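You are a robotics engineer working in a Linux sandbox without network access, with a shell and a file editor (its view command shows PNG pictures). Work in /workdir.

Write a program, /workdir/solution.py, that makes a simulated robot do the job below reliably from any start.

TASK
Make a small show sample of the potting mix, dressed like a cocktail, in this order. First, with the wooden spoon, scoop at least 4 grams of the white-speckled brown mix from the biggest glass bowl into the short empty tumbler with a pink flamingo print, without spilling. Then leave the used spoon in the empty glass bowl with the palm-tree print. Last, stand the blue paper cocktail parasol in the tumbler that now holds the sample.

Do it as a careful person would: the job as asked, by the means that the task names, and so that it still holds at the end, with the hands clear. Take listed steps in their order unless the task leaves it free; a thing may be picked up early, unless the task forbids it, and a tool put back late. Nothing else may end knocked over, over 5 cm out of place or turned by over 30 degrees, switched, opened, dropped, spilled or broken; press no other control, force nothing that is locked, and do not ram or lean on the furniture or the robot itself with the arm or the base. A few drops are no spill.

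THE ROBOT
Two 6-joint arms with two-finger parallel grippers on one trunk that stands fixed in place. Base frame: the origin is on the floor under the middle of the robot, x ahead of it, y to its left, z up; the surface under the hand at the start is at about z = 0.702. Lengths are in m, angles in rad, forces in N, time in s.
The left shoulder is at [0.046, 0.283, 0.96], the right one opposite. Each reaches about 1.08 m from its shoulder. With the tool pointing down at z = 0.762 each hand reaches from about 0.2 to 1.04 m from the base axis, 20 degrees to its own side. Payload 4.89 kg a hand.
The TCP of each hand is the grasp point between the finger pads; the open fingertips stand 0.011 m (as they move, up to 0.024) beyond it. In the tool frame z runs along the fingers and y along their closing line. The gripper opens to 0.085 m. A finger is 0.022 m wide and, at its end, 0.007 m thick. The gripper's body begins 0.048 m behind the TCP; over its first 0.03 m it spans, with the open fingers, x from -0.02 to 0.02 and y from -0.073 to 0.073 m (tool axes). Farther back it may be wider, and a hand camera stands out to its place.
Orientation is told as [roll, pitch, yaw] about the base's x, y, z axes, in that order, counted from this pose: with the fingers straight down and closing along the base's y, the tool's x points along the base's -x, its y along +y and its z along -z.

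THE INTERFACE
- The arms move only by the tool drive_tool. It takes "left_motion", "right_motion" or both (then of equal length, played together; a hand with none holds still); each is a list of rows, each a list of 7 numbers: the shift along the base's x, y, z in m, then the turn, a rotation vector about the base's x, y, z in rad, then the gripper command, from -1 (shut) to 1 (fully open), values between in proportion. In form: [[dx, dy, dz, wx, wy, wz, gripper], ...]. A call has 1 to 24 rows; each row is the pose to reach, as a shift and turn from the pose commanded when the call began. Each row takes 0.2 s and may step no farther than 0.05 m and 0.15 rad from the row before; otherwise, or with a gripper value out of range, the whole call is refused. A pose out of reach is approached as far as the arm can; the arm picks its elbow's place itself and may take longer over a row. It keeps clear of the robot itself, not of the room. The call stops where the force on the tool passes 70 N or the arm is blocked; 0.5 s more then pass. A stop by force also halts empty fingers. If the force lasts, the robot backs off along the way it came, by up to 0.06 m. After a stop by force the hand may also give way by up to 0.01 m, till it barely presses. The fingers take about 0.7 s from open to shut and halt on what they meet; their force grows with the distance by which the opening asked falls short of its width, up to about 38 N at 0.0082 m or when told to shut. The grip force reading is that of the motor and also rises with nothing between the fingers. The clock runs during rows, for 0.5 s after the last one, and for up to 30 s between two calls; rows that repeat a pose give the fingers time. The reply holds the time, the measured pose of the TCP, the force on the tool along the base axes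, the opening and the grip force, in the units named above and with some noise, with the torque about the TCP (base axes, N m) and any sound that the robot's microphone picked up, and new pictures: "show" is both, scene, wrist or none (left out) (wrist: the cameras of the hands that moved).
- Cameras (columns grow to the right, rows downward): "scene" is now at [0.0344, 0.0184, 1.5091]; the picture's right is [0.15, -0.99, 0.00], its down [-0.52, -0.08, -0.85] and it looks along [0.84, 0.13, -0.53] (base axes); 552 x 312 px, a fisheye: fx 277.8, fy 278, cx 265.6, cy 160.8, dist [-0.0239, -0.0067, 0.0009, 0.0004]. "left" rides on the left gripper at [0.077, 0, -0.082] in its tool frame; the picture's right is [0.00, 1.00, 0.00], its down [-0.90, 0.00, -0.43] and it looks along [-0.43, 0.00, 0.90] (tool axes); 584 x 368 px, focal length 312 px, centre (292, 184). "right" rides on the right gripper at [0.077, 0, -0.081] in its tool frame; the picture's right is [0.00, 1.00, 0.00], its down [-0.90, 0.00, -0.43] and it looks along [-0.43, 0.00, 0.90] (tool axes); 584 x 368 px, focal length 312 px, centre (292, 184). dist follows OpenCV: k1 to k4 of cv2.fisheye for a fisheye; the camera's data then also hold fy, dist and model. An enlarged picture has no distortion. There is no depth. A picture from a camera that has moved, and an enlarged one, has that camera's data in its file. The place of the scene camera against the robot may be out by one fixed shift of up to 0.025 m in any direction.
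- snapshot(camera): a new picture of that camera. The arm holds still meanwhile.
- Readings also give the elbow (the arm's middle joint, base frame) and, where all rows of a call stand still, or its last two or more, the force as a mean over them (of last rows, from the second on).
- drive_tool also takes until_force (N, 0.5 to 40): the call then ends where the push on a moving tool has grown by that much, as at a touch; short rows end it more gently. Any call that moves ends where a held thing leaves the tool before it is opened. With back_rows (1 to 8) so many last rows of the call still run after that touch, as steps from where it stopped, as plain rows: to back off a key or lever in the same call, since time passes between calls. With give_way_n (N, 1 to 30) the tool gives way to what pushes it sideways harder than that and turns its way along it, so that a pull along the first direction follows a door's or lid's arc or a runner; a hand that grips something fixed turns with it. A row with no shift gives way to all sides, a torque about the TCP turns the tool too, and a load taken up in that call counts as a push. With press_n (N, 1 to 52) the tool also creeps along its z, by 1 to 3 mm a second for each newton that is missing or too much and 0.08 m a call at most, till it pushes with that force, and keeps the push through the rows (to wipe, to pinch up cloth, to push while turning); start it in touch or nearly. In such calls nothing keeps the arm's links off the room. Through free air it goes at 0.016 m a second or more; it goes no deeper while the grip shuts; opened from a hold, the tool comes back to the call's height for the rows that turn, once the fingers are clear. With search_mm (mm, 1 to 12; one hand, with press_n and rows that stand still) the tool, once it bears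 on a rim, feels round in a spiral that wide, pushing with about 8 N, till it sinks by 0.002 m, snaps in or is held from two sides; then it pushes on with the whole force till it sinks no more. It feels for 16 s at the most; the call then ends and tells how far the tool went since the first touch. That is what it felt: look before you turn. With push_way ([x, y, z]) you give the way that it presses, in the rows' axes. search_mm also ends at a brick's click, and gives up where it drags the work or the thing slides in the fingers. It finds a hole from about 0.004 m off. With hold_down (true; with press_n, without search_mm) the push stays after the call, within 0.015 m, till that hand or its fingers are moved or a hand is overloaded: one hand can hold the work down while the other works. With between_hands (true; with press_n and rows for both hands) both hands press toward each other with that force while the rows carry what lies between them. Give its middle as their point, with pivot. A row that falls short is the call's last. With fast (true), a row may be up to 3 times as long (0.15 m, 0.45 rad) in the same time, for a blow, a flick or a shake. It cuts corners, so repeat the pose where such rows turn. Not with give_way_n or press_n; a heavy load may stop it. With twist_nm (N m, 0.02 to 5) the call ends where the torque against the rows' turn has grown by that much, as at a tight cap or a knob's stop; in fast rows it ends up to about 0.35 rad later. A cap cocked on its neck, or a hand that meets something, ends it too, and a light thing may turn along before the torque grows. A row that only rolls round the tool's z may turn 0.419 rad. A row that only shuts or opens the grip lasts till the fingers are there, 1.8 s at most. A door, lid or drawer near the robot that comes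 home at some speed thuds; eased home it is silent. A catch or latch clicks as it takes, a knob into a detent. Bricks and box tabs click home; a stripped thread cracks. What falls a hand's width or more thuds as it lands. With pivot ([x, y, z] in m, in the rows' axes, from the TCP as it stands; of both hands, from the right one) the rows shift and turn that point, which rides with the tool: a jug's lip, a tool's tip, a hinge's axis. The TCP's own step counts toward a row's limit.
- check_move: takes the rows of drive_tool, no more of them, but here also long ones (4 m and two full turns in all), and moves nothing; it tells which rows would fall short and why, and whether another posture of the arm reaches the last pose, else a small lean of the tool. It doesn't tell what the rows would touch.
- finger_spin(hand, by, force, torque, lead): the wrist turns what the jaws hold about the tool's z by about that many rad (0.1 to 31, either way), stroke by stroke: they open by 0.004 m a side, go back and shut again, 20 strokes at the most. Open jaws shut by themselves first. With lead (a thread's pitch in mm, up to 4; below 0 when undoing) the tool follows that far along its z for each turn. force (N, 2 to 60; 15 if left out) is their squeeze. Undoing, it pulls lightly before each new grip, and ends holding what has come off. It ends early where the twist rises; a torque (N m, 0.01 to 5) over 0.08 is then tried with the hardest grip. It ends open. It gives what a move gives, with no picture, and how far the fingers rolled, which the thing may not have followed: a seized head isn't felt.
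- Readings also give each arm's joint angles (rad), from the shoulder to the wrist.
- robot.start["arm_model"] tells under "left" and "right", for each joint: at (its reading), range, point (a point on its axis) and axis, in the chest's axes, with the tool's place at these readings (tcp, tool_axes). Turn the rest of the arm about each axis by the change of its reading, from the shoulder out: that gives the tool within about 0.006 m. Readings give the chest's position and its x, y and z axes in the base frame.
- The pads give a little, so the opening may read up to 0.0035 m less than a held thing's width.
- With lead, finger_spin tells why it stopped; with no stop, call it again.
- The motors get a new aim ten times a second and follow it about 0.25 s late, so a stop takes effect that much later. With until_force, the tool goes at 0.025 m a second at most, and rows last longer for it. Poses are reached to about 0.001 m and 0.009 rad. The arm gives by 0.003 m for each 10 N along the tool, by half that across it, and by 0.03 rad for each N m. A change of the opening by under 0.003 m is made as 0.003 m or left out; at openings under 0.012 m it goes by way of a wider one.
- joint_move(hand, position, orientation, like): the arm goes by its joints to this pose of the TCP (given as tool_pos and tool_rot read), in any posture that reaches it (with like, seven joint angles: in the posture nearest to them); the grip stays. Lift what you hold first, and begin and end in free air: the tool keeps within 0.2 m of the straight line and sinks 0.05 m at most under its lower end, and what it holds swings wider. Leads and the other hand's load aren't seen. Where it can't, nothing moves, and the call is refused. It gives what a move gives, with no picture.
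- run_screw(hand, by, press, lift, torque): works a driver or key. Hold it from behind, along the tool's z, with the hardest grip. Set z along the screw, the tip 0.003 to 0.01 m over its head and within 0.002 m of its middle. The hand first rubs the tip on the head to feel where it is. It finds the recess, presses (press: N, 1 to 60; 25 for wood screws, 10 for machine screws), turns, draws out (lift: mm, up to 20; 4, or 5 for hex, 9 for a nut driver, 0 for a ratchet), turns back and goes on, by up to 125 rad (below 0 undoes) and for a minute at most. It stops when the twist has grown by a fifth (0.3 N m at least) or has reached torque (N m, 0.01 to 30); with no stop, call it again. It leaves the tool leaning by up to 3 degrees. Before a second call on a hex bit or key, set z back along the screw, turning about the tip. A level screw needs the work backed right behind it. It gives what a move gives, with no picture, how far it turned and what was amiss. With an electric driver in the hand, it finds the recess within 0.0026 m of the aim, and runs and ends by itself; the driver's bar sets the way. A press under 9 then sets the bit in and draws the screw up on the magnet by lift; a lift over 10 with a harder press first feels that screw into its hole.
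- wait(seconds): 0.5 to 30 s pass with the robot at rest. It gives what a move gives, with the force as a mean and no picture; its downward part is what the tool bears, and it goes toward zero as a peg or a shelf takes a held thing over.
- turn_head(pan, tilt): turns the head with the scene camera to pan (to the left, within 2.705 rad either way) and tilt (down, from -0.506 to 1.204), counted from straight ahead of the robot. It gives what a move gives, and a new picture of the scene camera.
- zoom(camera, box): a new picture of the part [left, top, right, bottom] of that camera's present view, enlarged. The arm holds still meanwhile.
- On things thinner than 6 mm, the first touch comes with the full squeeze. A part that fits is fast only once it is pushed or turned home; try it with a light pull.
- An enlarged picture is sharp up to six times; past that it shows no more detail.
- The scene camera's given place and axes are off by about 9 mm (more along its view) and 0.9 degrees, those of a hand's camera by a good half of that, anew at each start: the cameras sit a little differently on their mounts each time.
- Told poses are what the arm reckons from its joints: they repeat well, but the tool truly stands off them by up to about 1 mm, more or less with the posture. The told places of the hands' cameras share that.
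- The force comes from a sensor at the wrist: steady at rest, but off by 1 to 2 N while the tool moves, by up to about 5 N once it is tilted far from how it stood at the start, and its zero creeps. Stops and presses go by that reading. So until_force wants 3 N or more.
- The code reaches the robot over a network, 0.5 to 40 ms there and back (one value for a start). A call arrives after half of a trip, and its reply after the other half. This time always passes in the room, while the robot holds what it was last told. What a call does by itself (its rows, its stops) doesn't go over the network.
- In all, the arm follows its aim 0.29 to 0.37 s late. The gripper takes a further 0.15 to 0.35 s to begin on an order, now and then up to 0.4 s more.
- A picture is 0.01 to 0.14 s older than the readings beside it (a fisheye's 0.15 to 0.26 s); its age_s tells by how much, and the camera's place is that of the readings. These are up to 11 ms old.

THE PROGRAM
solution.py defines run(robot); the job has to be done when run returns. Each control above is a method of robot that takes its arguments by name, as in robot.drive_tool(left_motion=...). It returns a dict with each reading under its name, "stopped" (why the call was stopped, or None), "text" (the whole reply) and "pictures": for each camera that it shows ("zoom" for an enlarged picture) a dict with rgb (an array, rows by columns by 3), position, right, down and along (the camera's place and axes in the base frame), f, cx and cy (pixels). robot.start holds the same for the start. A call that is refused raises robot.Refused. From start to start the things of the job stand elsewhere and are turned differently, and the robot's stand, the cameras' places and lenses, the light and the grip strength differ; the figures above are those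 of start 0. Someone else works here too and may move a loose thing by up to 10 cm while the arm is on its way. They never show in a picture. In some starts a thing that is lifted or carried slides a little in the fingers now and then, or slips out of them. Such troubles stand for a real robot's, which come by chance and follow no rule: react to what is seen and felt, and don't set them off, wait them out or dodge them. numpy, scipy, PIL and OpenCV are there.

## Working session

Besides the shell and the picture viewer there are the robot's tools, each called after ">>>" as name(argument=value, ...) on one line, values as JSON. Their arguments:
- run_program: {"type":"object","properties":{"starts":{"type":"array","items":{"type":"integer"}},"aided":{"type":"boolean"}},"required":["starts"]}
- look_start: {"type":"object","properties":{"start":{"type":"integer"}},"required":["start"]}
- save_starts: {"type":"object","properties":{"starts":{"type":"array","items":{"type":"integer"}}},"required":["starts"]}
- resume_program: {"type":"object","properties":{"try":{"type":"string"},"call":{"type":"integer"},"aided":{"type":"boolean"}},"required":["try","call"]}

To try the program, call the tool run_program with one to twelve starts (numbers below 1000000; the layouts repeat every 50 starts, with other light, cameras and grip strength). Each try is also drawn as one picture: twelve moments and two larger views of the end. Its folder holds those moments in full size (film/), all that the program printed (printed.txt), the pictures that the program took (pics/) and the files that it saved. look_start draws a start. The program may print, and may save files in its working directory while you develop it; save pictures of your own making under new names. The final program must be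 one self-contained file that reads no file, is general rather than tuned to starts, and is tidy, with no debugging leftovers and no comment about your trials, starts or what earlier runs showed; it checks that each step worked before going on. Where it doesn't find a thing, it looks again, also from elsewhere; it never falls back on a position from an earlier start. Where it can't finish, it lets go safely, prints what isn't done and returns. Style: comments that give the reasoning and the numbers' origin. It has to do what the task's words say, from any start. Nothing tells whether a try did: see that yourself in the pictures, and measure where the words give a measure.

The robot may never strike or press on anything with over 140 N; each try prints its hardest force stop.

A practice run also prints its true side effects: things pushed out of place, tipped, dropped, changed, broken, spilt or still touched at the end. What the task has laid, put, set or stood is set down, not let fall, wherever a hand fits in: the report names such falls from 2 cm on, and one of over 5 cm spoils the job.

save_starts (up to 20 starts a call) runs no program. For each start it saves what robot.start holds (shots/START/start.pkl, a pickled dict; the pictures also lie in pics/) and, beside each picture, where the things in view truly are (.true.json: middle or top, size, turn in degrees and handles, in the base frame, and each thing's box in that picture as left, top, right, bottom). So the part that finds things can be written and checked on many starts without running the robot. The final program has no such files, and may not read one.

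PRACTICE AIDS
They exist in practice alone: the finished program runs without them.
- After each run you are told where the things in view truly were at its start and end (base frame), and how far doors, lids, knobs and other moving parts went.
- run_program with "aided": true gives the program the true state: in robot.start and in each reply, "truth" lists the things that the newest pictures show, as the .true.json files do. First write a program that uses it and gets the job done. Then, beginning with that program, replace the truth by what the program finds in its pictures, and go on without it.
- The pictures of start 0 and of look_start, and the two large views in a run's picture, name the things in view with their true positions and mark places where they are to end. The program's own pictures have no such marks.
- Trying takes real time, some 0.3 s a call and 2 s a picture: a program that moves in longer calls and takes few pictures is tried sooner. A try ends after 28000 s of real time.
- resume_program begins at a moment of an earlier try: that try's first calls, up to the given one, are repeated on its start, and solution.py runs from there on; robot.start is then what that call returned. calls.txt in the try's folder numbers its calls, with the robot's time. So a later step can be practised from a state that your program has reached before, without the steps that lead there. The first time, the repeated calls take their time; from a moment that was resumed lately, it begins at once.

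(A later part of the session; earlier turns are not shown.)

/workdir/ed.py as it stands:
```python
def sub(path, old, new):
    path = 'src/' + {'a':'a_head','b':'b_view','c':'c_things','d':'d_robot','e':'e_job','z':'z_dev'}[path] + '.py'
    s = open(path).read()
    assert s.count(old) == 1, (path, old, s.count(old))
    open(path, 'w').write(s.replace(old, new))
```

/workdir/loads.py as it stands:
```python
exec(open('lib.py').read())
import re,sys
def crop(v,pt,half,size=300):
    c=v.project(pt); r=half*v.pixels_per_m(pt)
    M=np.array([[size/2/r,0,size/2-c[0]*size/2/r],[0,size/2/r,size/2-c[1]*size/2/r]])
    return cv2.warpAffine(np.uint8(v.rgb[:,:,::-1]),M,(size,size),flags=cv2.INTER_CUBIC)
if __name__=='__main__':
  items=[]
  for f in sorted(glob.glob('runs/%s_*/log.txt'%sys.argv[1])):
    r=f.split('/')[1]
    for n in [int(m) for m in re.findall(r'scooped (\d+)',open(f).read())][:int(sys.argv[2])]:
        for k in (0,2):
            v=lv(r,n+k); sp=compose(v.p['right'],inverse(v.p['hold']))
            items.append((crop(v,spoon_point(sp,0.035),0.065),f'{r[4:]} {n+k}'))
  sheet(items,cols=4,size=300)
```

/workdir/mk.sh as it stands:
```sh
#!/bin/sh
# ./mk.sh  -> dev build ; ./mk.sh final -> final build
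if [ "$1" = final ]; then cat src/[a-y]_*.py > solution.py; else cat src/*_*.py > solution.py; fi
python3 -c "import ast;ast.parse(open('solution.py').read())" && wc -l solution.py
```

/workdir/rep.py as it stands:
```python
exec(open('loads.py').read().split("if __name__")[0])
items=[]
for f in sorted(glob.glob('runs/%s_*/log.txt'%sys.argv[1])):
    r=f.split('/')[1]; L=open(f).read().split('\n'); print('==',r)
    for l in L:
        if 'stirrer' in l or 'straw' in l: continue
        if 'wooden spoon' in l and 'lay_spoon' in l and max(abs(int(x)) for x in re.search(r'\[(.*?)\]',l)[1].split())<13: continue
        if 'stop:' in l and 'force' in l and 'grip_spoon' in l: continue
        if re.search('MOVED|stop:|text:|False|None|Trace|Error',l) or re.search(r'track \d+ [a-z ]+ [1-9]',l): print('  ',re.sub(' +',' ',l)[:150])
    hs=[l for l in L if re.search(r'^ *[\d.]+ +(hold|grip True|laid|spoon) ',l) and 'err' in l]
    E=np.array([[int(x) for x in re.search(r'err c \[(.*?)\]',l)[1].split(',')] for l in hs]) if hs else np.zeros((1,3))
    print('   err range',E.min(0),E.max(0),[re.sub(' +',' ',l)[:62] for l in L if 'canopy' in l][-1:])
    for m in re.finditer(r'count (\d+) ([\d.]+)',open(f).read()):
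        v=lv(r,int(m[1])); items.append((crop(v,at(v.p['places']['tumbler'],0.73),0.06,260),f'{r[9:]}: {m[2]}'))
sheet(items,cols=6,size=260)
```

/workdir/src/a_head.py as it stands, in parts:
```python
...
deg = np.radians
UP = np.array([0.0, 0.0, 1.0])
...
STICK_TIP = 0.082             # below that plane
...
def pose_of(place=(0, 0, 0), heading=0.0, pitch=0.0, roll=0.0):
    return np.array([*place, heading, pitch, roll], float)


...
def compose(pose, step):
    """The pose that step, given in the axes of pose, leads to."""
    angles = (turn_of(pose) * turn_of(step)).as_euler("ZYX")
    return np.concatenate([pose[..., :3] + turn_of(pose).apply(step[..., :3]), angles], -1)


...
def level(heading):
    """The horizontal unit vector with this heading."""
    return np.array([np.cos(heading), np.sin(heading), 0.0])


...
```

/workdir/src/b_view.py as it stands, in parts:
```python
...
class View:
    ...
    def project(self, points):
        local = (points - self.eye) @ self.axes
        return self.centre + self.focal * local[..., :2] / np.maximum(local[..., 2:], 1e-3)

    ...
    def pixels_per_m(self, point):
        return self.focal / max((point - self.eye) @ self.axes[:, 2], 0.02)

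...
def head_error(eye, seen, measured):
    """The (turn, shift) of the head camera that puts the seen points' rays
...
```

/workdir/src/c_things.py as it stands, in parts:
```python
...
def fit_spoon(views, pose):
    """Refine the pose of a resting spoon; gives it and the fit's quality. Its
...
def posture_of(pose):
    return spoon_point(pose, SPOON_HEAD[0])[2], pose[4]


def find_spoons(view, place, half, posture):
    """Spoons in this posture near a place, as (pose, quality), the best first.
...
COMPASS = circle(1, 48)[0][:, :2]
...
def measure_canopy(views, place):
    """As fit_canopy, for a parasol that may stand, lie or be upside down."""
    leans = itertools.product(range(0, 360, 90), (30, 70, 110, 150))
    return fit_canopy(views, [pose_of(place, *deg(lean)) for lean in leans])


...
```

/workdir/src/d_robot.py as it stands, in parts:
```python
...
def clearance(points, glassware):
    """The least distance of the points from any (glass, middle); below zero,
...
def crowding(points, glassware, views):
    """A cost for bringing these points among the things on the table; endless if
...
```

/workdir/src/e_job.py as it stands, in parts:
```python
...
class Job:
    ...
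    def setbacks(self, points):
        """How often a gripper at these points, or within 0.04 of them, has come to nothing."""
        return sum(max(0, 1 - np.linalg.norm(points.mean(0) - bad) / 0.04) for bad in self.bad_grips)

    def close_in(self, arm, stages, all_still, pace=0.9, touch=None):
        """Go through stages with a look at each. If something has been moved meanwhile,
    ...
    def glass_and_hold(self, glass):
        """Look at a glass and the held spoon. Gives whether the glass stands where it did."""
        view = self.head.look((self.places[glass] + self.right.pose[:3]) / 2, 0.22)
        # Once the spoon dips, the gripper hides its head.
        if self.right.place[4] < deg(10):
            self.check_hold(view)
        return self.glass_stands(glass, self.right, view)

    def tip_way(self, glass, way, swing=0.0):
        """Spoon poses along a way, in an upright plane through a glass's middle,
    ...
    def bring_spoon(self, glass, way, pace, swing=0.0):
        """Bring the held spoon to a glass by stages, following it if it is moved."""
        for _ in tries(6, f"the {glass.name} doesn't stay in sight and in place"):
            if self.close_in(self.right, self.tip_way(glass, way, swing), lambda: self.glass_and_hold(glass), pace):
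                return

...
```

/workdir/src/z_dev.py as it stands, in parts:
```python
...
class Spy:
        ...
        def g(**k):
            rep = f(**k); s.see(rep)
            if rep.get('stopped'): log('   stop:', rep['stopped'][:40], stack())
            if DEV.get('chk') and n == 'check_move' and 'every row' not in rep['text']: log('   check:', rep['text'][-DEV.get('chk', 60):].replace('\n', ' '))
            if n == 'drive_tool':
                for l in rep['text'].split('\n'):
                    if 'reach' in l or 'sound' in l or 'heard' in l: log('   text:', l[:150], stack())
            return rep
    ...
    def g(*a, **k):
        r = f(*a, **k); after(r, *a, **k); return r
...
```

```bash
cd /workdir && cat > p2.py <<'EOF'
from ed import sub
sub('c', '''        doubt = np.maximum(9 * slide, -3 * slide) + 0.3 * np.minimum(pivot, 0.15) + 0.02 * (g[:, 2] / 0.004) ** 2
''', '''        doubt = np.maximum(9 * slide, -3 * slide) + 0.3 * np.minimum(pivot, 0.15)
        doubt += 0.02 * (g[:, 2] / 0.004) ** 2
''')
sub('c', '''            return np.concatenate([((view.project(paper) @ COMPASS.T).max(0) - reach) / view.pixels_per_m(pose[:3])
                                   for view, reach in zip(views, reaches)])
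''', '''            return np.concatenate([
                ((view.project(paper) @ COMPASS.T).max(0) - reach) / view.pixels_per_m(pose[:3])
                for view, reach in zip(views, reaches)])
''')
sub('d', '''            self.error, agreed = head_error(eye, (seen - eye - shift) @ turn + eye, np.array([*places.values()]))
''', '''            uncorrected = (seen - eye - shift) @ turn + eye
            self.error, agreed = head_error(eye, uncorrected, np.array([*places.values()]))
''')
sub('e', '''                 for up, depth in ((0.035, 0.012), (0.047, 0.007), (0.025, 0.007), (0.06, 0.007), (0.012, 0.005))]
''', '''                 for up, depth in ((0.035, 0.012), (0.047, 0.007), (0.025, 0.007),
                                   (0.06, 0.007), (0.012, 0.005))]
''')
sub('e', '''            fit = max(fit_spoon(views, guess), *find_spoons(views[0], guess, 0.15, posture_of(guess)), key=credit)
''', '''            nearby = find_spoons(views[0], guess, 0.15, posture_of(guess))
            fit = max(fit_spoon(views, guess), *nearby, key=credit)
''')
sub('e', '''            cost = (crowding(points, glassware, views) + 50 * max(0, 0.002 - clearance(points + way_out, glassware))
                    + weakness + 3 * abs(back - 0.22) + 0.4 * (back < 0.205) + self.setbacks(points))
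''', '''            blocked = 50 * max(0, 0.002 - clearance(points + way_out, glassware))
            cost = (crowding(points, glassware, views) + blocked + weakness + self.setbacks(points)
                    + 3 * abs(back - 0.22) + 0.4 * (back < 0.205))
''')
sub('e', '''            if self.close_in(self.right, self.tip_way(glass, way, swing), lambda: self.glass_and_hold(glass), pace):
''', '''            stages = self.tip_way(glass, way, swing)
            if self.close_in(self.right, stages, lambda: self.glass_and_hold(glass), pace):
''')
sub('e', '''        self.bring_spoon(glass, [(ahead - 0.01, glass.rim + 0.07, 5), (ahead, glass.rim + 0.012, pitch)], pace=0.7)
''', '''        way = [(ahead - 0.01, glass.rim + 0.07, 5), (ahead, glass.rim + 0.012, pitch)]
        self.bring_spoon(glass, way, pace=0.7)
''')
sub('e', '''                pose, miss = min((measure_canopy([other, view], place) for other in views), key=lambda fit: fit[1])
''', '''                fits = [measure_canopy([other, view], place) for other in views]
                pose, miss = min(fits, key=lambda fit: fit[1])
''')
sub('e', '''            return compose(pose_of(tip, 0, deg(7) * np.cos(side), -deg(7) * np.sin(side)), pose_of(STICK_TIP * UP))
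''', '''            x, y, _ = deg(7) * level(side)
            return compose(pose_of(tip, pitch=x, roll=-y), pose_of(STICK_TIP * UP))
''')
EOF
python3 p2.py; awk 'length>110{print FILENAME": "FNR": "$0}' src/[a-e]_*.py; ./mk.sh
```

```text
src/e_job.py: 41: SHED = [(0.05, MIX + 0.065, 3, 15), (0.05, MIX + 0.065, 3, -15), (0.05, MIX + 0.065, 0), (0.03, MIX + 0.10, -3)]
src/e_job.py: 463:             strain = np.linalg.norm(axes_of(hand)[:, 2] - upright) + 0.1 * abs(hand[3]) + apart(wrist, arm.rest)
src/e_job.py: 474:         rated = sorted(((cost(pose, hold) + 0.5 * rank, pose, hold) for pose in poses for rank, hold in turned),
src/e_job.py: 476:         return next((pair for total, *pair in rated[:120] if total < np.inf and in_reach(*pair)), (None, None))
1618 solution.py
```

>>> run_program(starts=[354,355,356,357,358,359,360,361,362,363,364,327], aided=true)

```text
start 354: the program ran to its end; ended at 313 s after 411 calls; force stops 0; side effects: none; picture: runs/097_start354/film.png
truly, at the start (base frame, m): wooden spoon middle [0.595, -0.115, 0.71], turned 88.0 degrees; big palm-print bowl middle [0.95, -0.055, 0.758], turned -90.0 degrees; flamingo tumbler middle [0.426, 0.004, 0.745], turned -168.0 degrees; medium palm-print bowl middle [0.725, -0.125, 0.742], turned -85.0 degrees; paper cocktail parasol middle [0.971, 0.17, 0.83], turned -85.0 degrees; plain glass tumbler middle [0.665, 0.375, 0.745], turned -20.0 degrees; palm-print tumbler middle [0.79, 0.385, 0.745], turned 0.0 degrees; small flamingo bowl middle [0.76, 0.245, 0.738], turned -35.0 degrees; flour scoop middle [0.615, 0.18, 0.723], turned -86.0 degrees; small nursery pot middle [0.645, -0.37, 0.744], turned -90.0 degrees; potted tradescantia middle [0.959, 0.309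, 0.863], turned -90.0 degrees; small palm-print bowl middle [0.775, 0.075, 0.738], turned -70.0 degrees; potted climbing plant middle [0.84, -0.32, 0.815], turned -90.0 degrees; tall flamingo glass middle [0.979, 0.171, 0.782], turned -90.0 degrees
truly, at the end (base frame, m): wooden spoon middle [0.651, -0.151, 0.789], turned 18.0 degrees; big palm-print bowl middle [0.95, -0.055, 0.758], turned -90.0 degrees; flamingo tumbler middle [0.426, 0.004, 0.745], turned -168.0 degrees; medium palm-print bowl middle [0.725, -0.125, 0.742], turned -85.0 degrees; paper cocktail parasol middle [0.44, -0.019, 0.76], turned -86.0 degrees
truly, parts that move: left table drawer slides from 0 (shut) to 300 (open) mm: 0 at the start, 0 to 0 on the way, 0 at the end; right table drawer slides from 0 (shut) to 300 (open) mm: 0 at the start, 0 to 0 on the way, 0 at the end; pull-out reading board slides from 0 (shut) to 150 (open) mm: 150 at the start, 150 to 150 on the way, 150 at the end
count 13.6
Done.

start 355: the program ran to its end; ended at 344 s after 398 calls; force stops 0; side effects: none; picture: runs/097_start355/film.png
truly, at the start (base frame, m): wooden spoon middle [0.545, -0.115, 0.71], turned 88.0 degrees; big palm-print bowl middle [0.9, -0.056, 0.758], turned -90.0 degrees; flamingo tumbler middle [0.413, -0.037, 0.745], turned -17.0 degrees; medium palm-print bowl middle [0.675, -0.125, 0.742], turned -85.0 degrees; paper cocktail parasol middle [0.921, 0.169, 0.83], turned -85.0 degrees; flour scoop middle [0.565, 0.18, 0.723], turned -86.0 degrees; small nursery pot middle [0.595, -0.37, 0.744], turned -90.0 degrees; plain glass tumbler middle [0.615, 0.375, 0.745], turned -20.0 degrees; small flamingo bowl middle [0.71, 0.245, 0.738],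 turned -35.0 degrees; potted climbing plant middle [0.79, -0.32, 0.815], turned -90.0 degrees; small palm-print bowl middle [0.725, 0.075, 0.738], turned -70.0 degrees; palm-print tumbler middle [0.74, 0.385, 0.745], turned 0.0 degrees; left table drawer middle [0.455, 0.057, 0.597], slid to 0.0 (shut 0.0, open 0.3)
truly, at the end (base frame, m): wooden spoon middle [0.602, -0.152, 0.789], turned 19.0 degrees; big palm-print bowl middle [0.9, -0.056, 0.758], turned -90.0 degrees; flamingo tumbler middle [0.413, -0.037, 0.745], turned -17.0 degrees; medium palm-print bowl middle [0.675, -0.125, 0.742], turned -85.0 degrees; paper cocktail parasol middle [0.391, -0.048, 0.76], turned -85.0 degrees; small nursery pot middle [0.595, -0.37, 0.744], turned -90.0 degrees; plain glass tumbler middle [0.615, 0.375, 0.745], turned -20.0 degrees
truly, parts that move: left table drawer slides from 0 (shut) to 300 (open) mm: 0 at the start, 0 to 0 on the way, 0 at the end; kitchen scale tare button slides from 0 (shut) to 2 (open) mm: -0 at the start, -0 to -0 on the way, -0 at the end; right table drawer slides from 0 (shut) to 300 (open) mm: 0 at the start, 0 to 0 on the way, 0 at the end; pull-out reading board slides from 0 (shut) to 150 (open) mm: 150 at the start, 150 to 150 on the way, 150 at the end
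count 8.6
count 18.2
Done.

start 356: the program ran to its end; ended at 246 s after 342 calls; force stops 0; side effects: none; picture: runs/097_start356/film.png
truly, at the start (base frame, m): wooden spoon middle [0.595, -0.065, 0.71], turned 88.0 degrees; big palm-print bowl middle [0.95, -0.006, 0.758], turned -90.0 degrees; flamingo tumbler middle [0.491, 0.088, 0.745], turned -26.0 degrees; medium palm-print bowl middle [0.725, -0.075, 0.742], turned -85.0 degrees; paper cocktail parasol middle [0.971, 0.219, 0.83], turned -85.0 degrees; small nursery pot middle [0.645, -0.32, 0.744], turned -90.0 degrees; small flamingo bowl middle [0.76, 0.295, 0.738], turned -35.0 degrees; plain glass tumbler middle [0.665, 0.425, 0.745], turned -20.0 degrees; flour scoop middle [0.615, 0.23, 0.723], turned -86.0 degrees; palm-print tumbler middle [0.79, 0.435, 0.745], turned 0.0 degrees; potted climbing plant middle [0.84, -0.27, 0.815], turned -90.0 degrees; small palm-print bowl middle [0.775, 0.125, 0.738], turned -70.0 degrees; flamingo stirrer middle [0.988, 0.229, 0.808], turned -89.0 degrees; potted tradescantia middle [0.959, 0.358, 0.863], turned -90.0 degrees; tall flamingo glass middle [0.979, 0.22, 0.782], turned -90.0 degrees
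truly, at the end (base frame, m): wooden spoon middle [0.653, -0.105, 0.789], turned 22.0 degrees; big palm-print bowl middle [0.95, -0.006, 0.758], turned -90.0 degrees; flamingo tumbler middle [0.491, 0.088, 0.745], turned -26.0 degrees; medium palm-print bowl middle [0.725, -0.075, 0.742], turned -85.0 degrees; paper cocktail parasol middle [0.472, 0.074, 0.759], turned -85.0 degrees
truly, parts that move: left table drawer slides from 0 (shut) to 300 (open) mm: 0 at the start, 0 to 0 on the way, 0 at the end; right table drawer slides from 0 (shut) to 300 (open) mm: 0 at the start, 0 to 0 on the way, 0 at the end
count 16.2
Done.

start 357: the program ran to its end; ended at 379 s after 435 calls; force stops 0; side effects: none; picture: runs/097_start357/film.png
truly, at the start (base frame, m): wooden spoon middle [0.569, -0.176, 0.71], turned -88.0 degrees; big palm-print bowl middle [0.95, -0.106, 0.758], turned -90.0 degrees; flamingo tumbler middle [0.384, -0.041, 0.745], turned -170.0 degrees; medium palm-print bowl middle [0.725, -0.175, 0.742], turned -85.0 degrees; paper cocktail parasol middle [0.971, 0.119, 0.83], turned -85.0 degrees; small nursery pot middle [0.645, -0.42, 0.744], turned -90.0 degrees; flour scoop middle [0.615, 0.13, 0.723], turned -86.0 degrees; small flamingo bowl middle [0.76, 0.195, 0.738], turned -35.0 degrees; plain glass tumbler middle [0.665, 0.325, 0.745], turned -20.0 degrees; potted climbing plant middle [0.84, -0.37, 0.815], turned -90.0 degrees; small palm-print bowl middle [0.775, 0.025, 0.738], turned -70.0 degrees; palm-print tumbler middle [0.79, 0.335, 0.745], turned 0.0 degrees; kitchen scale middle [0.685, -0.625, 0.711], turned -90.0 degrees; potted tradescantia middle [0.959, 0.258, 0.863], turned -90.0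 degrees; tall flamingo glass middle [0.979, 0.12, 0.782], turned -90.0 degrees; kitchen scale tare button middle [0.599, -0.68, 0.721], slid to -0.0 (shut 0.0, open 0.002)
truly, at the end (base frame, m): wooden spoon middle [0.649, -0.195, 0.789], turned 14.0 degrees; big palm-print bowl middle [0.95, -0.106, 0.758], turned -90.0 degrees; flamingo tumbler middle [0.384, -0.041, 0.745], turned -170.0 degrees; medium palm-print bowl middle [0.725, -0.175, 0.742], turned -85.0 degrees; paper cocktail parasol middle [0.365, -0.057, 0.76], turned -89.0 degrees
truly, parts that move: kitchen scale tare button slides from 0 (shut) to 2 (open) mm: -0 at the start, -0 to -0 on the way, -0 at the end; left table drawer slides from 0 (shut) to 300 (open) mm: 0 at the start, 0 to 0 on the way, 0 at the end; pull-out reading board slides from 0 (shut) to 150 (open) mm: 150 at the start, 150 to 150 on the way, 150 at the end
count 11.4
count 19.9
Done.

start 358: the program ran to its end; ended at 351 s after 437 calls; force stops 0; side effects: none; picture: runs/097_start358/film.png
truly, at the start (base frame, m): wooden spoon middle [0.505, -0.204, 0.71], turned -83.0 degrees; big palm-print bowl middle [0.9, -0.106, 0.758], turned -90.0 degrees; flamingo tumbler middle [0.387, -0.084, 0.745], turned 21.0 degrees; medium palm-print bowl middle [0.675, -0.175, 0.742], turned -85.0 degrees; small nursery pot middle [0.595, -0.42, 0.744], turned -90.0 degrees; flour scoop middle [0.565, 0.13, 0.723], turned -86.0 degrees; potted climbing plant middle [0.79, -0.37, 0.815], turned -90.0 degrees; small palm-print bowl middle [0.725, 0.025, 0.738], turned -70.0 degrees; small flamingo bowl middle [0.71, 0.195, 0.738], turned -35.0 degrees; plain glass tumbler middle [0.615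, 0.325, 0.745], turned -20.0 degrees; palm-print tumbler middle [0.74, 0.335, 0.745], turned 0.0 degrees; left table drawer middle [0.455, 0.007, 0.597], slid to 0.0 (shut 0.0, open 0.3)
truly, at the end (base frame, m): wooden spoon middle [0.6, -0.196, 0.789], turned 14.0 degrees; big palm-print bowl middle [0.9, -0.106, 0.758], turned -90.0 degrees; flamingo tumbler middle [0.387, -0.084, 0.745], turned 21.0 degrees; medium palm-print bowl middle [0.675, -0.175, 0.742], turned -85.0 degrees; paper cocktail parasol middle [0.367, -0.098, 0.76], turned -85.0 degrees; small nursery pot middle [0.595, -0.42, 0.744], turned -90.0 degrees
truly, parts that move: left table drawer slides from 0 (shut) to 300 (open) mm: 0 at the start, 0 to 0 on the way, 0 at the end; right table drawer slides from 0 (shut) to 300 (open) mm: 0 at the start, 0 to 0 on the way, 0 at the end
count 0.0
count 14.1
Done.

start 359: the program ran to its end; ended at 343 s after 398 calls; force stops 0; side effects: none; picture: runs/097_start359/film.png
truly, at the start (base frame, m): wooden spoon middle [0.545, -0.065, 0.71], turned 88.0 degrees; big palm-print bowl middle [0.9, -0.006, 0.758], turned -90.0 degrees; flamingo tumbler middle [0.4, 0.021, 0.745], turned 151.0 degrees; medium palm-print bowl middle [0.675, -0.075, 0.742], turned -85.0 degrees; paper cocktail parasol middle [0.921, 0.219, 0.83], turned -85.0 degrees; potted climbing plant middle [0.79, -0.27, 0.815], turned -90.0 degrees; plain glass tumbler middle [0.615, 0.425, 0.745], turned -20.0 degrees; small flamingo bowl middle [0.71, 0.295, 0.738], turned -35.0 degrees; flour scoop middle [0.565, 0.23, 0.723], turned -86.0 degrees; small nursery pot middle [0.595, -0.32, 0.744], turned -90.0 degrees; palm-print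 tumbler middle [0.74, 0.435, 0.745], turned 0.0 degrees; small palm-print bowl middle [0.725, 0.125, 0.738], turned -70.0 degrees; potted tradescantia middle [0.909, 0.358, 0.863], turned -90.0 degrees
truly, at the end (base frame, m): wooden spoon middle [0.603, -0.106, 0.789], turned 23.0 degrees; big palm-print bowl middle [0.9, -0.006, 0.758], turned -90.0 degrees; flamingo tumbler middle [0.4, 0.021, 0.745], turned 151.0 degrees; medium palm-print bowl middle [0.675, -0.075, 0.742], turned -85.0 degrees; paper cocktail parasol middle [0.38, 0.006, 0.76], turned -85.0 degrees; plain glass tumbler middle [0.615, 0.425, 0.745], turned -20.0 degrees; small nursery pot middle [0.595, -0.32, 0.744], turned -90.0 degrees; kitchen scale tare button middle [0.549, -0.58, 0.721], slid to -0.0 (shut 0.0, open 0.002)
truly, parts that move: kitchen scale tare button slides from 0 (shut) to 2 (open) mm: -0 at the start, -0 to -0 on the way, -0 at the end; left table drawer slides from 0 (shut) to 300 (open) mm: 0 at the start, 0 to 0 on the way, 0 at the end; right table drawer slides from 0 (shut) to 300 (open) mm: 0 at the start, 0 to 0 on the way, 0 at the end; pull-out reading board slides from 0 (shut) to 150 (open) mm: 150 at the start, 150 to 150 on the way, 150 at the end
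count 11.7
count 18.8
Done.

start 360: the program ran to its end; ended at 276 s after 345 calls; force stops 0; side effects: none; picture: runs/097_start360/film.png
truly, at the start (base frame, m): wooden spoon middle [0.495, -0.115, 0.71], turned 88.0 degrees; big palm-print bowl middle [0.85, -0.056, 0.758], turned -90.0 degrees; flamingo tumbler middle [0.402, 0.018, 0.745], turned -31.0 degrees; medium palm-print bowl middle [0.625, -0.125, 0.742], turned -85.0 degrees; paper cocktail parasol middle [0.871, 0.169, 0.83], turned -85.0 degrees; potted climbing plant middle [0.74, -0.32, 0.815], turned -90.0 degrees; flamingo stirrer middle [0.888, 0.179, 0.808], turned -89.0 degrees; small flamingo bowl middle [0.66, 0.245, 0.738], turned -35.0 degrees; spotted paper straw middle [0.892, 0.165, 0.825], turned -88.0 degrees; potted tradescantia middle [0.859, 0.309, 0.863], turned -90.0 degrees; palm-print tumbler middle [0.69, 0.385, 0.745], turned 0.0 degrees; small nursery pot middle [0.545, -0.37, 0.744], turned -90.0 degrees; tall flamingo glass middle [0.879, 0.17, 0.782], turned -90.0 degrees; plain glass tumbler middle [0.565, 0.375, 0.745], turned -20.0 degrees; small palm-print bowl middle [0.675, 0.075, 0.738], turned -70.0 degrees; flamingo tumbler middle [0.929, -0.21, 0.745], turned -90.0 degrees
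truly, at the end (base frame, m): wooden spoon middle [0.551, -0.151, 0.789], turned 20.0 degrees; big palm-print bowl middle [0.85, -0.056, 0.758], turned -90.0 degrees; flamingo tumbler middle [0.402, 0.018, 0.745], turned -31.0 degrees; medium palm-print bowl middle [0.625, -0.125, 0.742], turned -85.0 degrees; paper cocktail parasol middle [0.381, 0.005, 0.76], turned -84.0 degrees; small nursery pot middle [0.545, -0.37, 0.744], turned -90.0 degrees; plain glass tumbler middle [0.565, 0.375, 0.745], turned -20.0 degrees; kitchen scale tare button middle [0.499, -0.63, 0.721], slid to -0.0 (shut 0.0, open 0.002)
truly, parts that move: kitchen scale tare button slides from 0 (shut) to 2 (open) mm: -0 at the start, -0 to -0 on the way, -0 at the end; left table drawer slides from 0 (shut) to 300 (open) mm: 0 at the start, 0 to 0 on the way, 0 at the end; right table drawer slides from 0 (shut) to 300 (open) mm: 0 at the start, 0 to 0 on the way, 0 at the end
count 12.7
Done.

start 361: the program ran to its end; ended at 279 s after 363 calls; force stops 0; side effects: none; picture: runs/097_start361/film.png
truly, at the start (base frame, m): wooden spoon middle [0.495, -0.115, 0.71], turned 88.0 degrees; big palm-print bowl middle [0.85, -0.056, 0.758], turned -90.0 degrees; flamingo tumbler middle [0.284, 0.03, 0.745], turned -90.0 degrees; medium palm-print bowl middle [0.625, -0.125, 0.742], turned -85.0 degrees; paper cocktail parasol middle [0.871, 0.169, 0.83], turned -85.0 degrees; potted climbing plant middle [0.74, -0.32, 0.815], turned -90.0 degrees; small nursery pot middle [0.545, -0.37, 0.744], turned -90.0 degrees; flour scoop middle [0.515, 0.18, 0.723], turned -86.0 degrees; small flamingo bowl middle [0.66, 0.245, 0.738], turned -35.0 degrees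; plain glass tumbler middle [0.565, 0.375, 0.745], turned -20.0 degrees; small palm-print bowl middle [0.675, 0.075, 0.738], turned -70.0 degrees; palm-print tumbler middle [0.69, 0.385, 0.745], turned 0.0 degrees
truly, at the end (base frame, m): wooden spoon middle [0.552, -0.154, 0.789], turned 20.0 degrees; big palm-print bowl middle [0.85, -0.056, 0.758], turned -90.0 degrees; flamingo tumbler middle [0.284, 0.03, 0.745], turned -90.0 degrees; medium palm-print bowl middle [0.625, -0.125, 0.742], turned -85.0 degrees; paper cocktail parasol middle [0.308, 0.042, 0.761], turned -84.0 degrees; small nursery pot middle [0.545, -0.37, 0.744], turned -90.0 degrees; plain glass tumbler middle [0.565, 0.375, 0.745], turned -20.0 degrees; kitchen scale tare button middle [0.499, -0.63, 0.721], slid to -0.0 (shut 0.0, open 0.002)
truly, parts that move: kitchen scale tare button slides from 0 (shut) to 2 (open) mm: -0 at the start, -0 to -0 on the way, -0 at the end; left table drawer slides from 0 (shut) to 300 (open) mm: 0 at the start, 0 to 0 on the way, 0 at the end; pull-out reading board slides from 0 (shut) to 150 (open) mm: 150 at the start, 150 to 150 on the way, 150 at the end
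count 15.4
Done.

start 362: the program ran to its end; ended at 256 s after 318 calls; force stops 0; side effects: none; picture: runs/097_start362/film.png
truly, at the start (base frame, m): wooden spoon middle [0.545, -0.065, 0.71], turned 88.0 degrees; big palm-print bowl middle [0.9, -0.006, 0.758], turned -90.0 degrees; flamingo tumbler middle [0.432, 0.031, 0.745], turned -37.0 degrees; medium palm-print bowl middle [0.675, -0.075, 0.742], turned -85.0 degrees; paper cocktail parasol middle [0.921, 0.219, 0.83], turned -85.0 degrees; small flamingo bowl middle [0.71, 0.295, 0.738], turned -35.0 degrees; flour scoop middle [0.565, 0.23, 0.723], turned -86.0 degrees; plain glass tumbler middle [0.615, 0.425, 0.745], turned -20.0 degrees; palm-print tumbler middle [0.74, 0.435, 0.745], turned 0.0 degrees; small palm-print bowl middle [0.725, 0.125, 0.738], turned -70.0 degrees; potted climbing plant middle [0.79, -0.27, 0.815], turned -90.0 degrees; small nursery pot middle [0.595, -0.32, 0.744], turned -90.0 degrees; spotted paper straw middle [0.942, 0.215, 0.825], turned -88.0 degrees; potted tradescantia middle [0.909, 0.358, 0.863], turned -90.0 degrees; tall flamingo glass middle [0.929, 0.22, 0.782], turned -90.0 degrees
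truly, at the end (base frame, m): wooden spoon middle [0.603, -0.106, 0.789], turned 23.0 degrees; big palm-print bowl middle [0.9, -0.006, 0.758], turned -90.0 degrees; flamingo tumbler middle [0.432, 0.031, 0.745], turned -37.0 degrees; medium palm-print bowl middle [0.675, -0.075, 0.742], turned -85.0 degrees; paper cocktail parasol middle [0.411, 0.018, 0.76], turned -85.0 degrees; plain glass tumbler middle [0.615, 0.425, 0.745], turned -20.0 degrees; small nursery pot middle [0.595, -0.32, 0.744], turned -90.0 degrees; kitchen scale tare button middle [0.549, -0.58, 0.721], slid to -0.0 (shut 0.0, open 0.002)
truly, parts that move: kitchen scale tare button slides from 0 (shut) to 2 (open) mm: -0 at the start, -0 to -0 on the way, -0 at the end; left table drawer slides from 0 (shut) to 300 (open) mm: 0 at the start, 0 to 0 on the way, 0 at the end; right table drawer slides from 0 (shut) to 300 (open) mm: 0 at the start, 0 to 0 on the way, 0 at the end; pull-out reading board slides from 0 (shut) to 150 (open) mm: 150 at the start, 150 to 150 on the way, 150 at the end
count 12.2
Done.

start 363: the program ran to its end; ended at 246 s after 313 calls; force stops 0; side effects: none; picture: runs/097_start363/film.png
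truly, at the start (base frame, m): wooden spoon middle [0.495, -0.165, 0.71], turned 88.0 degrees; big palm-print bowl middle [0.85, -0.106, 0.758], turned -90.0 degrees; flamingo tumbler middle [0.287, -0.025, 0.745], turned -120.0 degrees; medium palm-print bowl middle [0.625, -0.175, 0.742], turned -85.0 degrees; paper cocktail parasol middle [0.871, 0.119, 0.83], turned -85.0 degrees; small nursery pot middle [0.545, -0.42, 0.744], turned -90.0 degrees; flour scoop middle [0.515, 0.13, 0.723], turned -86.0 degrees; small flamingo bowl middle [0.66, 0.195, 0.738], turned -35.0 degrees; potted climbing plant middle [0.74, -0.37, 0.815], turned -90.0 degrees; small palm-print bowl middle [0.675, 0.025, 0.738], turned -70.0 degrees; plain glass tumbler middle [0.565, 0.325, 0.745], turned -20.0 degrees; flamingo stirrer middle [0.888, 0.129, 0.808], turned -89.0 degrees; palm-print tumbler middle [0.69, 0.335, 0.745], turned 0.0 degrees; spotted paper straw middle [0.892, 0.115, 0.825], turned -88.0 degrees
truly, at the end (base frame, m): wooden spoon middle [0.55, -0.196, 0.789], turned 15.0 degrees; big palm-print bowl middle [0.85, -0.106, 0.758], turned -90.0 degrees; flamingo tumbler middle [0.287, -0.025, 0.745], turned -120.0 degrees; medium palm-print bowl middle [0.625, -0.175, 0.742], turned -85.0 degrees; paper cocktail parasol middle [0.265, -0.037, 0.76], turned -87.0 degrees; small nursery pot middle [0.545, -0.42, 0.744], turned -90.0 degrees; plain glass tumbler middle [0.565, 0.325, 0.745], turned -20.0 degrees
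truly, parts that move: left table drawer slides from 0 (shut) to 300 (open) mm: 0 at the start, 0 to 0 on the way, 0 at the end; right table drawer slides from 0 (shut) to 300 (open) mm: 0 at the start, 0 to 0 on the way, 0 at the end; pull-out reading board slides from 0 (shut) to 150 (open) mm: 150 at the start, 150 to 150 on the way, 150 at the end
count 12.4
Done.

start 364: the program ran to its end; ended at 384 s after 464 calls; force stops 0; side effects: none; picture: runs/097_start364/film.png
truly, at the start (base frame, m): wooden spoon middle [0.545, -0.165, 0.71], turned 88.0 degrees; big palm-print bowl middle [0.9, -0.105, 0.758], turned -90.0 degrees; flamingo tumbler middle [0.406, -0.078, 0.745], turned -76.0 degrees; medium palm-print bowl middle [0.675, -0.175, 0.742], turned -85.0 degrees; paper cocktail parasol middle [0.921, 0.12, 0.83], turned -85.0 degrees; small nursery pot middle [0.595, -0.42, 0.744], turned -90.0 degrees; small flamingo bowl middle [0.71, 0.195, 0.738], turned -35.0 degrees; flour scoop middle [0.565, 0.13, 0.723], turned -86.0 degrees; small palm-print bowl middle [0.725, 0.025, 0.738], turned -70.0 degrees; plain glass tumbler middle [0.615, 0.325, 0.745], turned -20.0 degrees; potted climbing plant middle [0.79, -0.37, 0.815], turned -90.0 degrees; palm-print tumbler middle [0.74, 0.335, 0.745], turned 0.0 degrees; potted tradescantia middle [0.909, 0.259, 0.863], turned -90.0 degrees; tall flamingo glass middle [0.929, 0.121, 0.782], turned -90.0 degrees; kitchen scale middle [0.635, -0.625, 0.711], turned -90.0 degrees; kitchen scale tare button middle [0.549, -0.68, 0.721], slid to -0.0 (shut 0.0, open 0.002)
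truly, at the end (base frame, m): wooden spoon middle [0.6, -0.198, 0.789], turned 14.0 degrees; big palm-print bowl middle [0.9, -0.105, 0.758], turned -90.0 degrees; flamingo tumbler middle [0.406, -0.078, 0.745], turned -76.0 degrees; medium palm-print bowl middle [0.675, -0.175, 0.742], turned -85.0 degrees; paper cocktail parasol middle [0.384, -0.087, 0.759], turned -5.0 degrees; small nursery pot middle [0.595, -0.42, 0.744], turned -90.0 degrees
truly, parts that move: kitchen scale tare button slides from 0 (shut) to 2 (open) mm: -0 at the start, -0 to -0 on the way, -0 at the end; left table drawer slides from 0 (shut) to 300 (open) mm: 0 at the start, 0 to 0 on the way, 0 at the end; right table drawer slides from 0 (shut) to 300 (open) mm: 0 at the start, 0 to 0 on the way, 0 at the end; pull-out reading board slides from 0 (shut) to 150 (open) mm: 150 at the start, 150 to 150 on the way, 150 at the end
count 13.0
Done.

start 327: the program ran to its end; ended at 283 s after 462 calls; force stops 0; side effects: none; picture: runs/097_start327/film.png
truly, at the start (base frame, m): wooden spoon middle [0.595, -0.115, 0.71], turned 88.0 degrees; big palm-print bowl middle [1.013, -0.02, 0.758], turned -95.0 degrees; flamingo tumbler middle [0.488, 0.017, 0.745], turned 149.0 degrees; medium palm-print bowl middle [0.725, -0.125, 0.742], turned -85.0 degrees; paper cocktail parasol middle [0.971, 0.169, 0.83], turned -85.0 degrees; plain glass tumbler middle [0.665, 0.375, 0.745], turned -20.0 degrees; small flamingo bowl middle [0.76, 0.245, 0.738], turned -35.0 degrees; small nursery pot middle [0.645, -0.37, 0.744], turned -90.0 degrees; flour scoop middle [0.615, 0.18, 0.723], turned -86.0 degrees; palm-print tumbler middle [0.79, 0.385, 0.745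], turned 0.0 degrees; potted climbing plant middle [0.84, -0.32, 0.815], turned -90.0 degrees; small palm-print bowl middle [0.775, 0.075, 0.738], turned -70.0 degrees; potted tradescantia middle [0.959, 0.308, 0.863], turned -90.0 degrees
truly, at the end (base frame, m): wooden spoon middle [0.738, -0.174, 0.788], turned 15.0 degrees; big palm-print bowl middle [1.013, -0.02, 0.758], turned -95.0 degrees; flamingo tumbler middle [0.488, 0.017, 0.745], turned 149.0 degrees; medium palm-print bowl middle [0.81, -0.15, 0.742], turned -86.0 degrees; paper cocktail parasol middle [0.466, 0.003, 0.76], turned -84.0 degrees
truly, parts that move: left table drawer slides from 0 (shut) to 300 (open) mm: 0 at the start, 0 to 0 on the way, 0 at the end; right table drawer slides from 0 (shut) to 300 (open) mm: 0 at the start, 0 to 0 on the way, 0 at the end; pull-out reading board slides from 0 (shut) to 150 (open) mm: 150 at the start, 150 to 150 on the way, 150 at the end
count 15.1
Done.
```

```bash
cd /workdir && cp -r src src_bak14 && python3 rep.py 097 | grep -v 'None q\|force .*lay_spoon\|force stand_parasol>set_parasol\|thud'
```

```text
== 097_start327
    45.9 * MOVED medium palm-print bowl [ 59 -17 0] tilt 0 fill_tumbler>take_spoon_to_work>carry_spoon>grip_spoon>close_in
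    45.9 track 11 empty bowl 9 q 0.59 [-48 12]
    45.9 still 11 False
    47.0 * MOVED medium palm-print bowl [26 -8 0] tilt 0 fill_tumbler>take_spoon_to_work>carry_spoon>grip_spoon>close_in
    47.0 grip False [-227 20] 20.0 [0 0] -0.0 0.0284
    56.9 track 12 empty bowl 79 q 0.37 [ 2 -3]
   108.9 * MOVED wooden spoon [ 2 -5 0] tilt 20 fill_tumbler>take_spoon_to_work>grip_spoon
   112.7 track 32 big bowl 4 q 0.40 [4 0]
   192.2 track 42 big bowl 4 q 0.49 [ 6 -4]
   201.2 track 49 big bowl 5 q 0.38 [4 1]
   203.7 * MOVED wooden spoon [ 2 -5 0] tilt 24 leave_spoon>carry_spoon>grip_spoon
   220.1 * MOVED wooden spoon [ -6 -2 -14] tilt 30 leave_spoon>carry_spoon>lay_spoon
   246.6 parasol taken False 0.02 
   err range [-1 -2 -7] [4 4 0] ['277.6 canopy 73 2 [460 1 791] 11.2 10 miss 0.3 [-1 2 1]']
== 097_start354
   242.9 stop: stopped in row 1 (left hand): the held t stand_parasol>set_parasol
   246.8 * MOVED paper cocktail parasol [-10 -10 -4] tilt 24 stand_parasol>find_parasol>measure_parasol
   273.3 stop: stopped in row 6 (left hand): the held t stand_parasol>take_parasol
   err range [-2 -1 -6] [6 2 2] ['307.5 canopy 80 2 [444 -23 791] 7.6 8 miss 0.3 [-3 0 1]']
== 097_start355
   err range [-3 -1 -8] [8 2 3] ['337.8 canopy 77 2 [383 -48 790] 9.3 13 miss 0.2 [-5 4 2]']
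== 097_start356
   236.5 * MOVED paper cocktail parasol [ 1 -4 0] tilt 14 stand_parasol>set_parasol
   err range [-3  0 -6] [2 3 1] ['241.2 canopy 60 2 [462 74 788] 14.5 17 miss 0.2 [ 2 -1 2]']
== 097_start357
    50.4 * MOVED wooden spoon [ -2 -51 0] tilt 0 fill_tumbler>take_spoon_to_work>carry_spoon>grip_spoon>close_in
    50.4 still 14 False
    52.4 grip False [-230 18] 0.0 [0 0] -0.0 0.0276
   err range [-2 -2 -6] [6 1 1] ['373.3 canopy 84 2 [359 -61 789] 10.4 14 miss 0.3 [1 1 3]']
== 097_start358
   107.5 stop: stopped in row 6 (right hand): the held fill_tumbler>take_spoon_to_work>carry_spoon
   err range [-4 -1 -5] [2 1 2] ['345.1 canopy 81 2 [ 359 -103 788] 10.9 13 miss 0.3 [4 0 3]']
== 097_start359
   err range [-2 -1 -6] [3 1 2] ['337.1 canopy 77 2 [375 1 788] 10.5 12 miss 0.3 [1 2 3]']
== 097_start360
    52.0 * MOVED wooden spoon [-35 -45 0] tilt 14 fill_tumbler>take_spoon_to_work>carry_spoon>grip_spoon>close_in
    52.0 still 14 False
    52.0 * MOVED wooden spoon [-16 -24 0] tilt 0 fill_tumbler>take_spoon_to_work>carry_spoon>grip_spoon>close_in
    53.9 grip False [-250 18] 0.0 [0 0] -0.0 0.0283
   err range [-8 -1 -6] [6 1 2] ['270.1 canopy 67 2 [376 1 788] 11.9 13 miss 0.3 [ 0 -1 3]']
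== 097_start361
   240.7 * MOVED paper cocktail parasol [ 6 5 -4] tilt 25 stand_parasol>set_parasol
   err range [-4 -1 -6] [6 2 1] ['273.5 canopy 70 2 [312 41 791] 5.6 8 miss 0.3 [2 1 2]']
== 097_start362
   err range [-7 -2 -7] [1 2 0] ['250.5 canopy 60 2 [406 17 792] 11.2 12 miss 0.2 [-3 -1 0]']
== 097_start363
   err range [-3 -1 -5] [8 0 2] ['239.9 canopy 60 2 [259 -40 790] 9.6 12 miss 0.2 [-2 1 2]']
== 097_start364
    48.8 * MOVED wooden spoon [-18 -54 0] tilt 0 fill_tumbler>take_spoon_to_work>carry_spoon>grip_spoon>close_in
    48.8 still 14 False
    50.8 grip False [-250 18] 0.0 [0 0] -0.0 0.0285
   251.7 stop: stopped in row 14 (left hand): the held stand_parasol>take_parasol
   271.7 stop: stopped in row 2 (left hand): the force stand_parasol>take_parasol
   275.9 easiest 1 None
   275.9 parasol set -150.0 False
   290.3 stop: stopped in row 6 (left hand): the force stand_parasol>lay_parasol
   292.2 * MOVED paper cocktail parasol [ 1 2 -5] tilt 70 stand_parasol>lay_parasol
   326.2 stop: stopped in row 6 (left hand): the held t stand_parasol>take_parasol
   err range [-5 -1 -6] [2 2 0] ['378.0 canopy 93 2 [377 -92 789] 9.9 15 miss 0.3 [0 5 2]']
```

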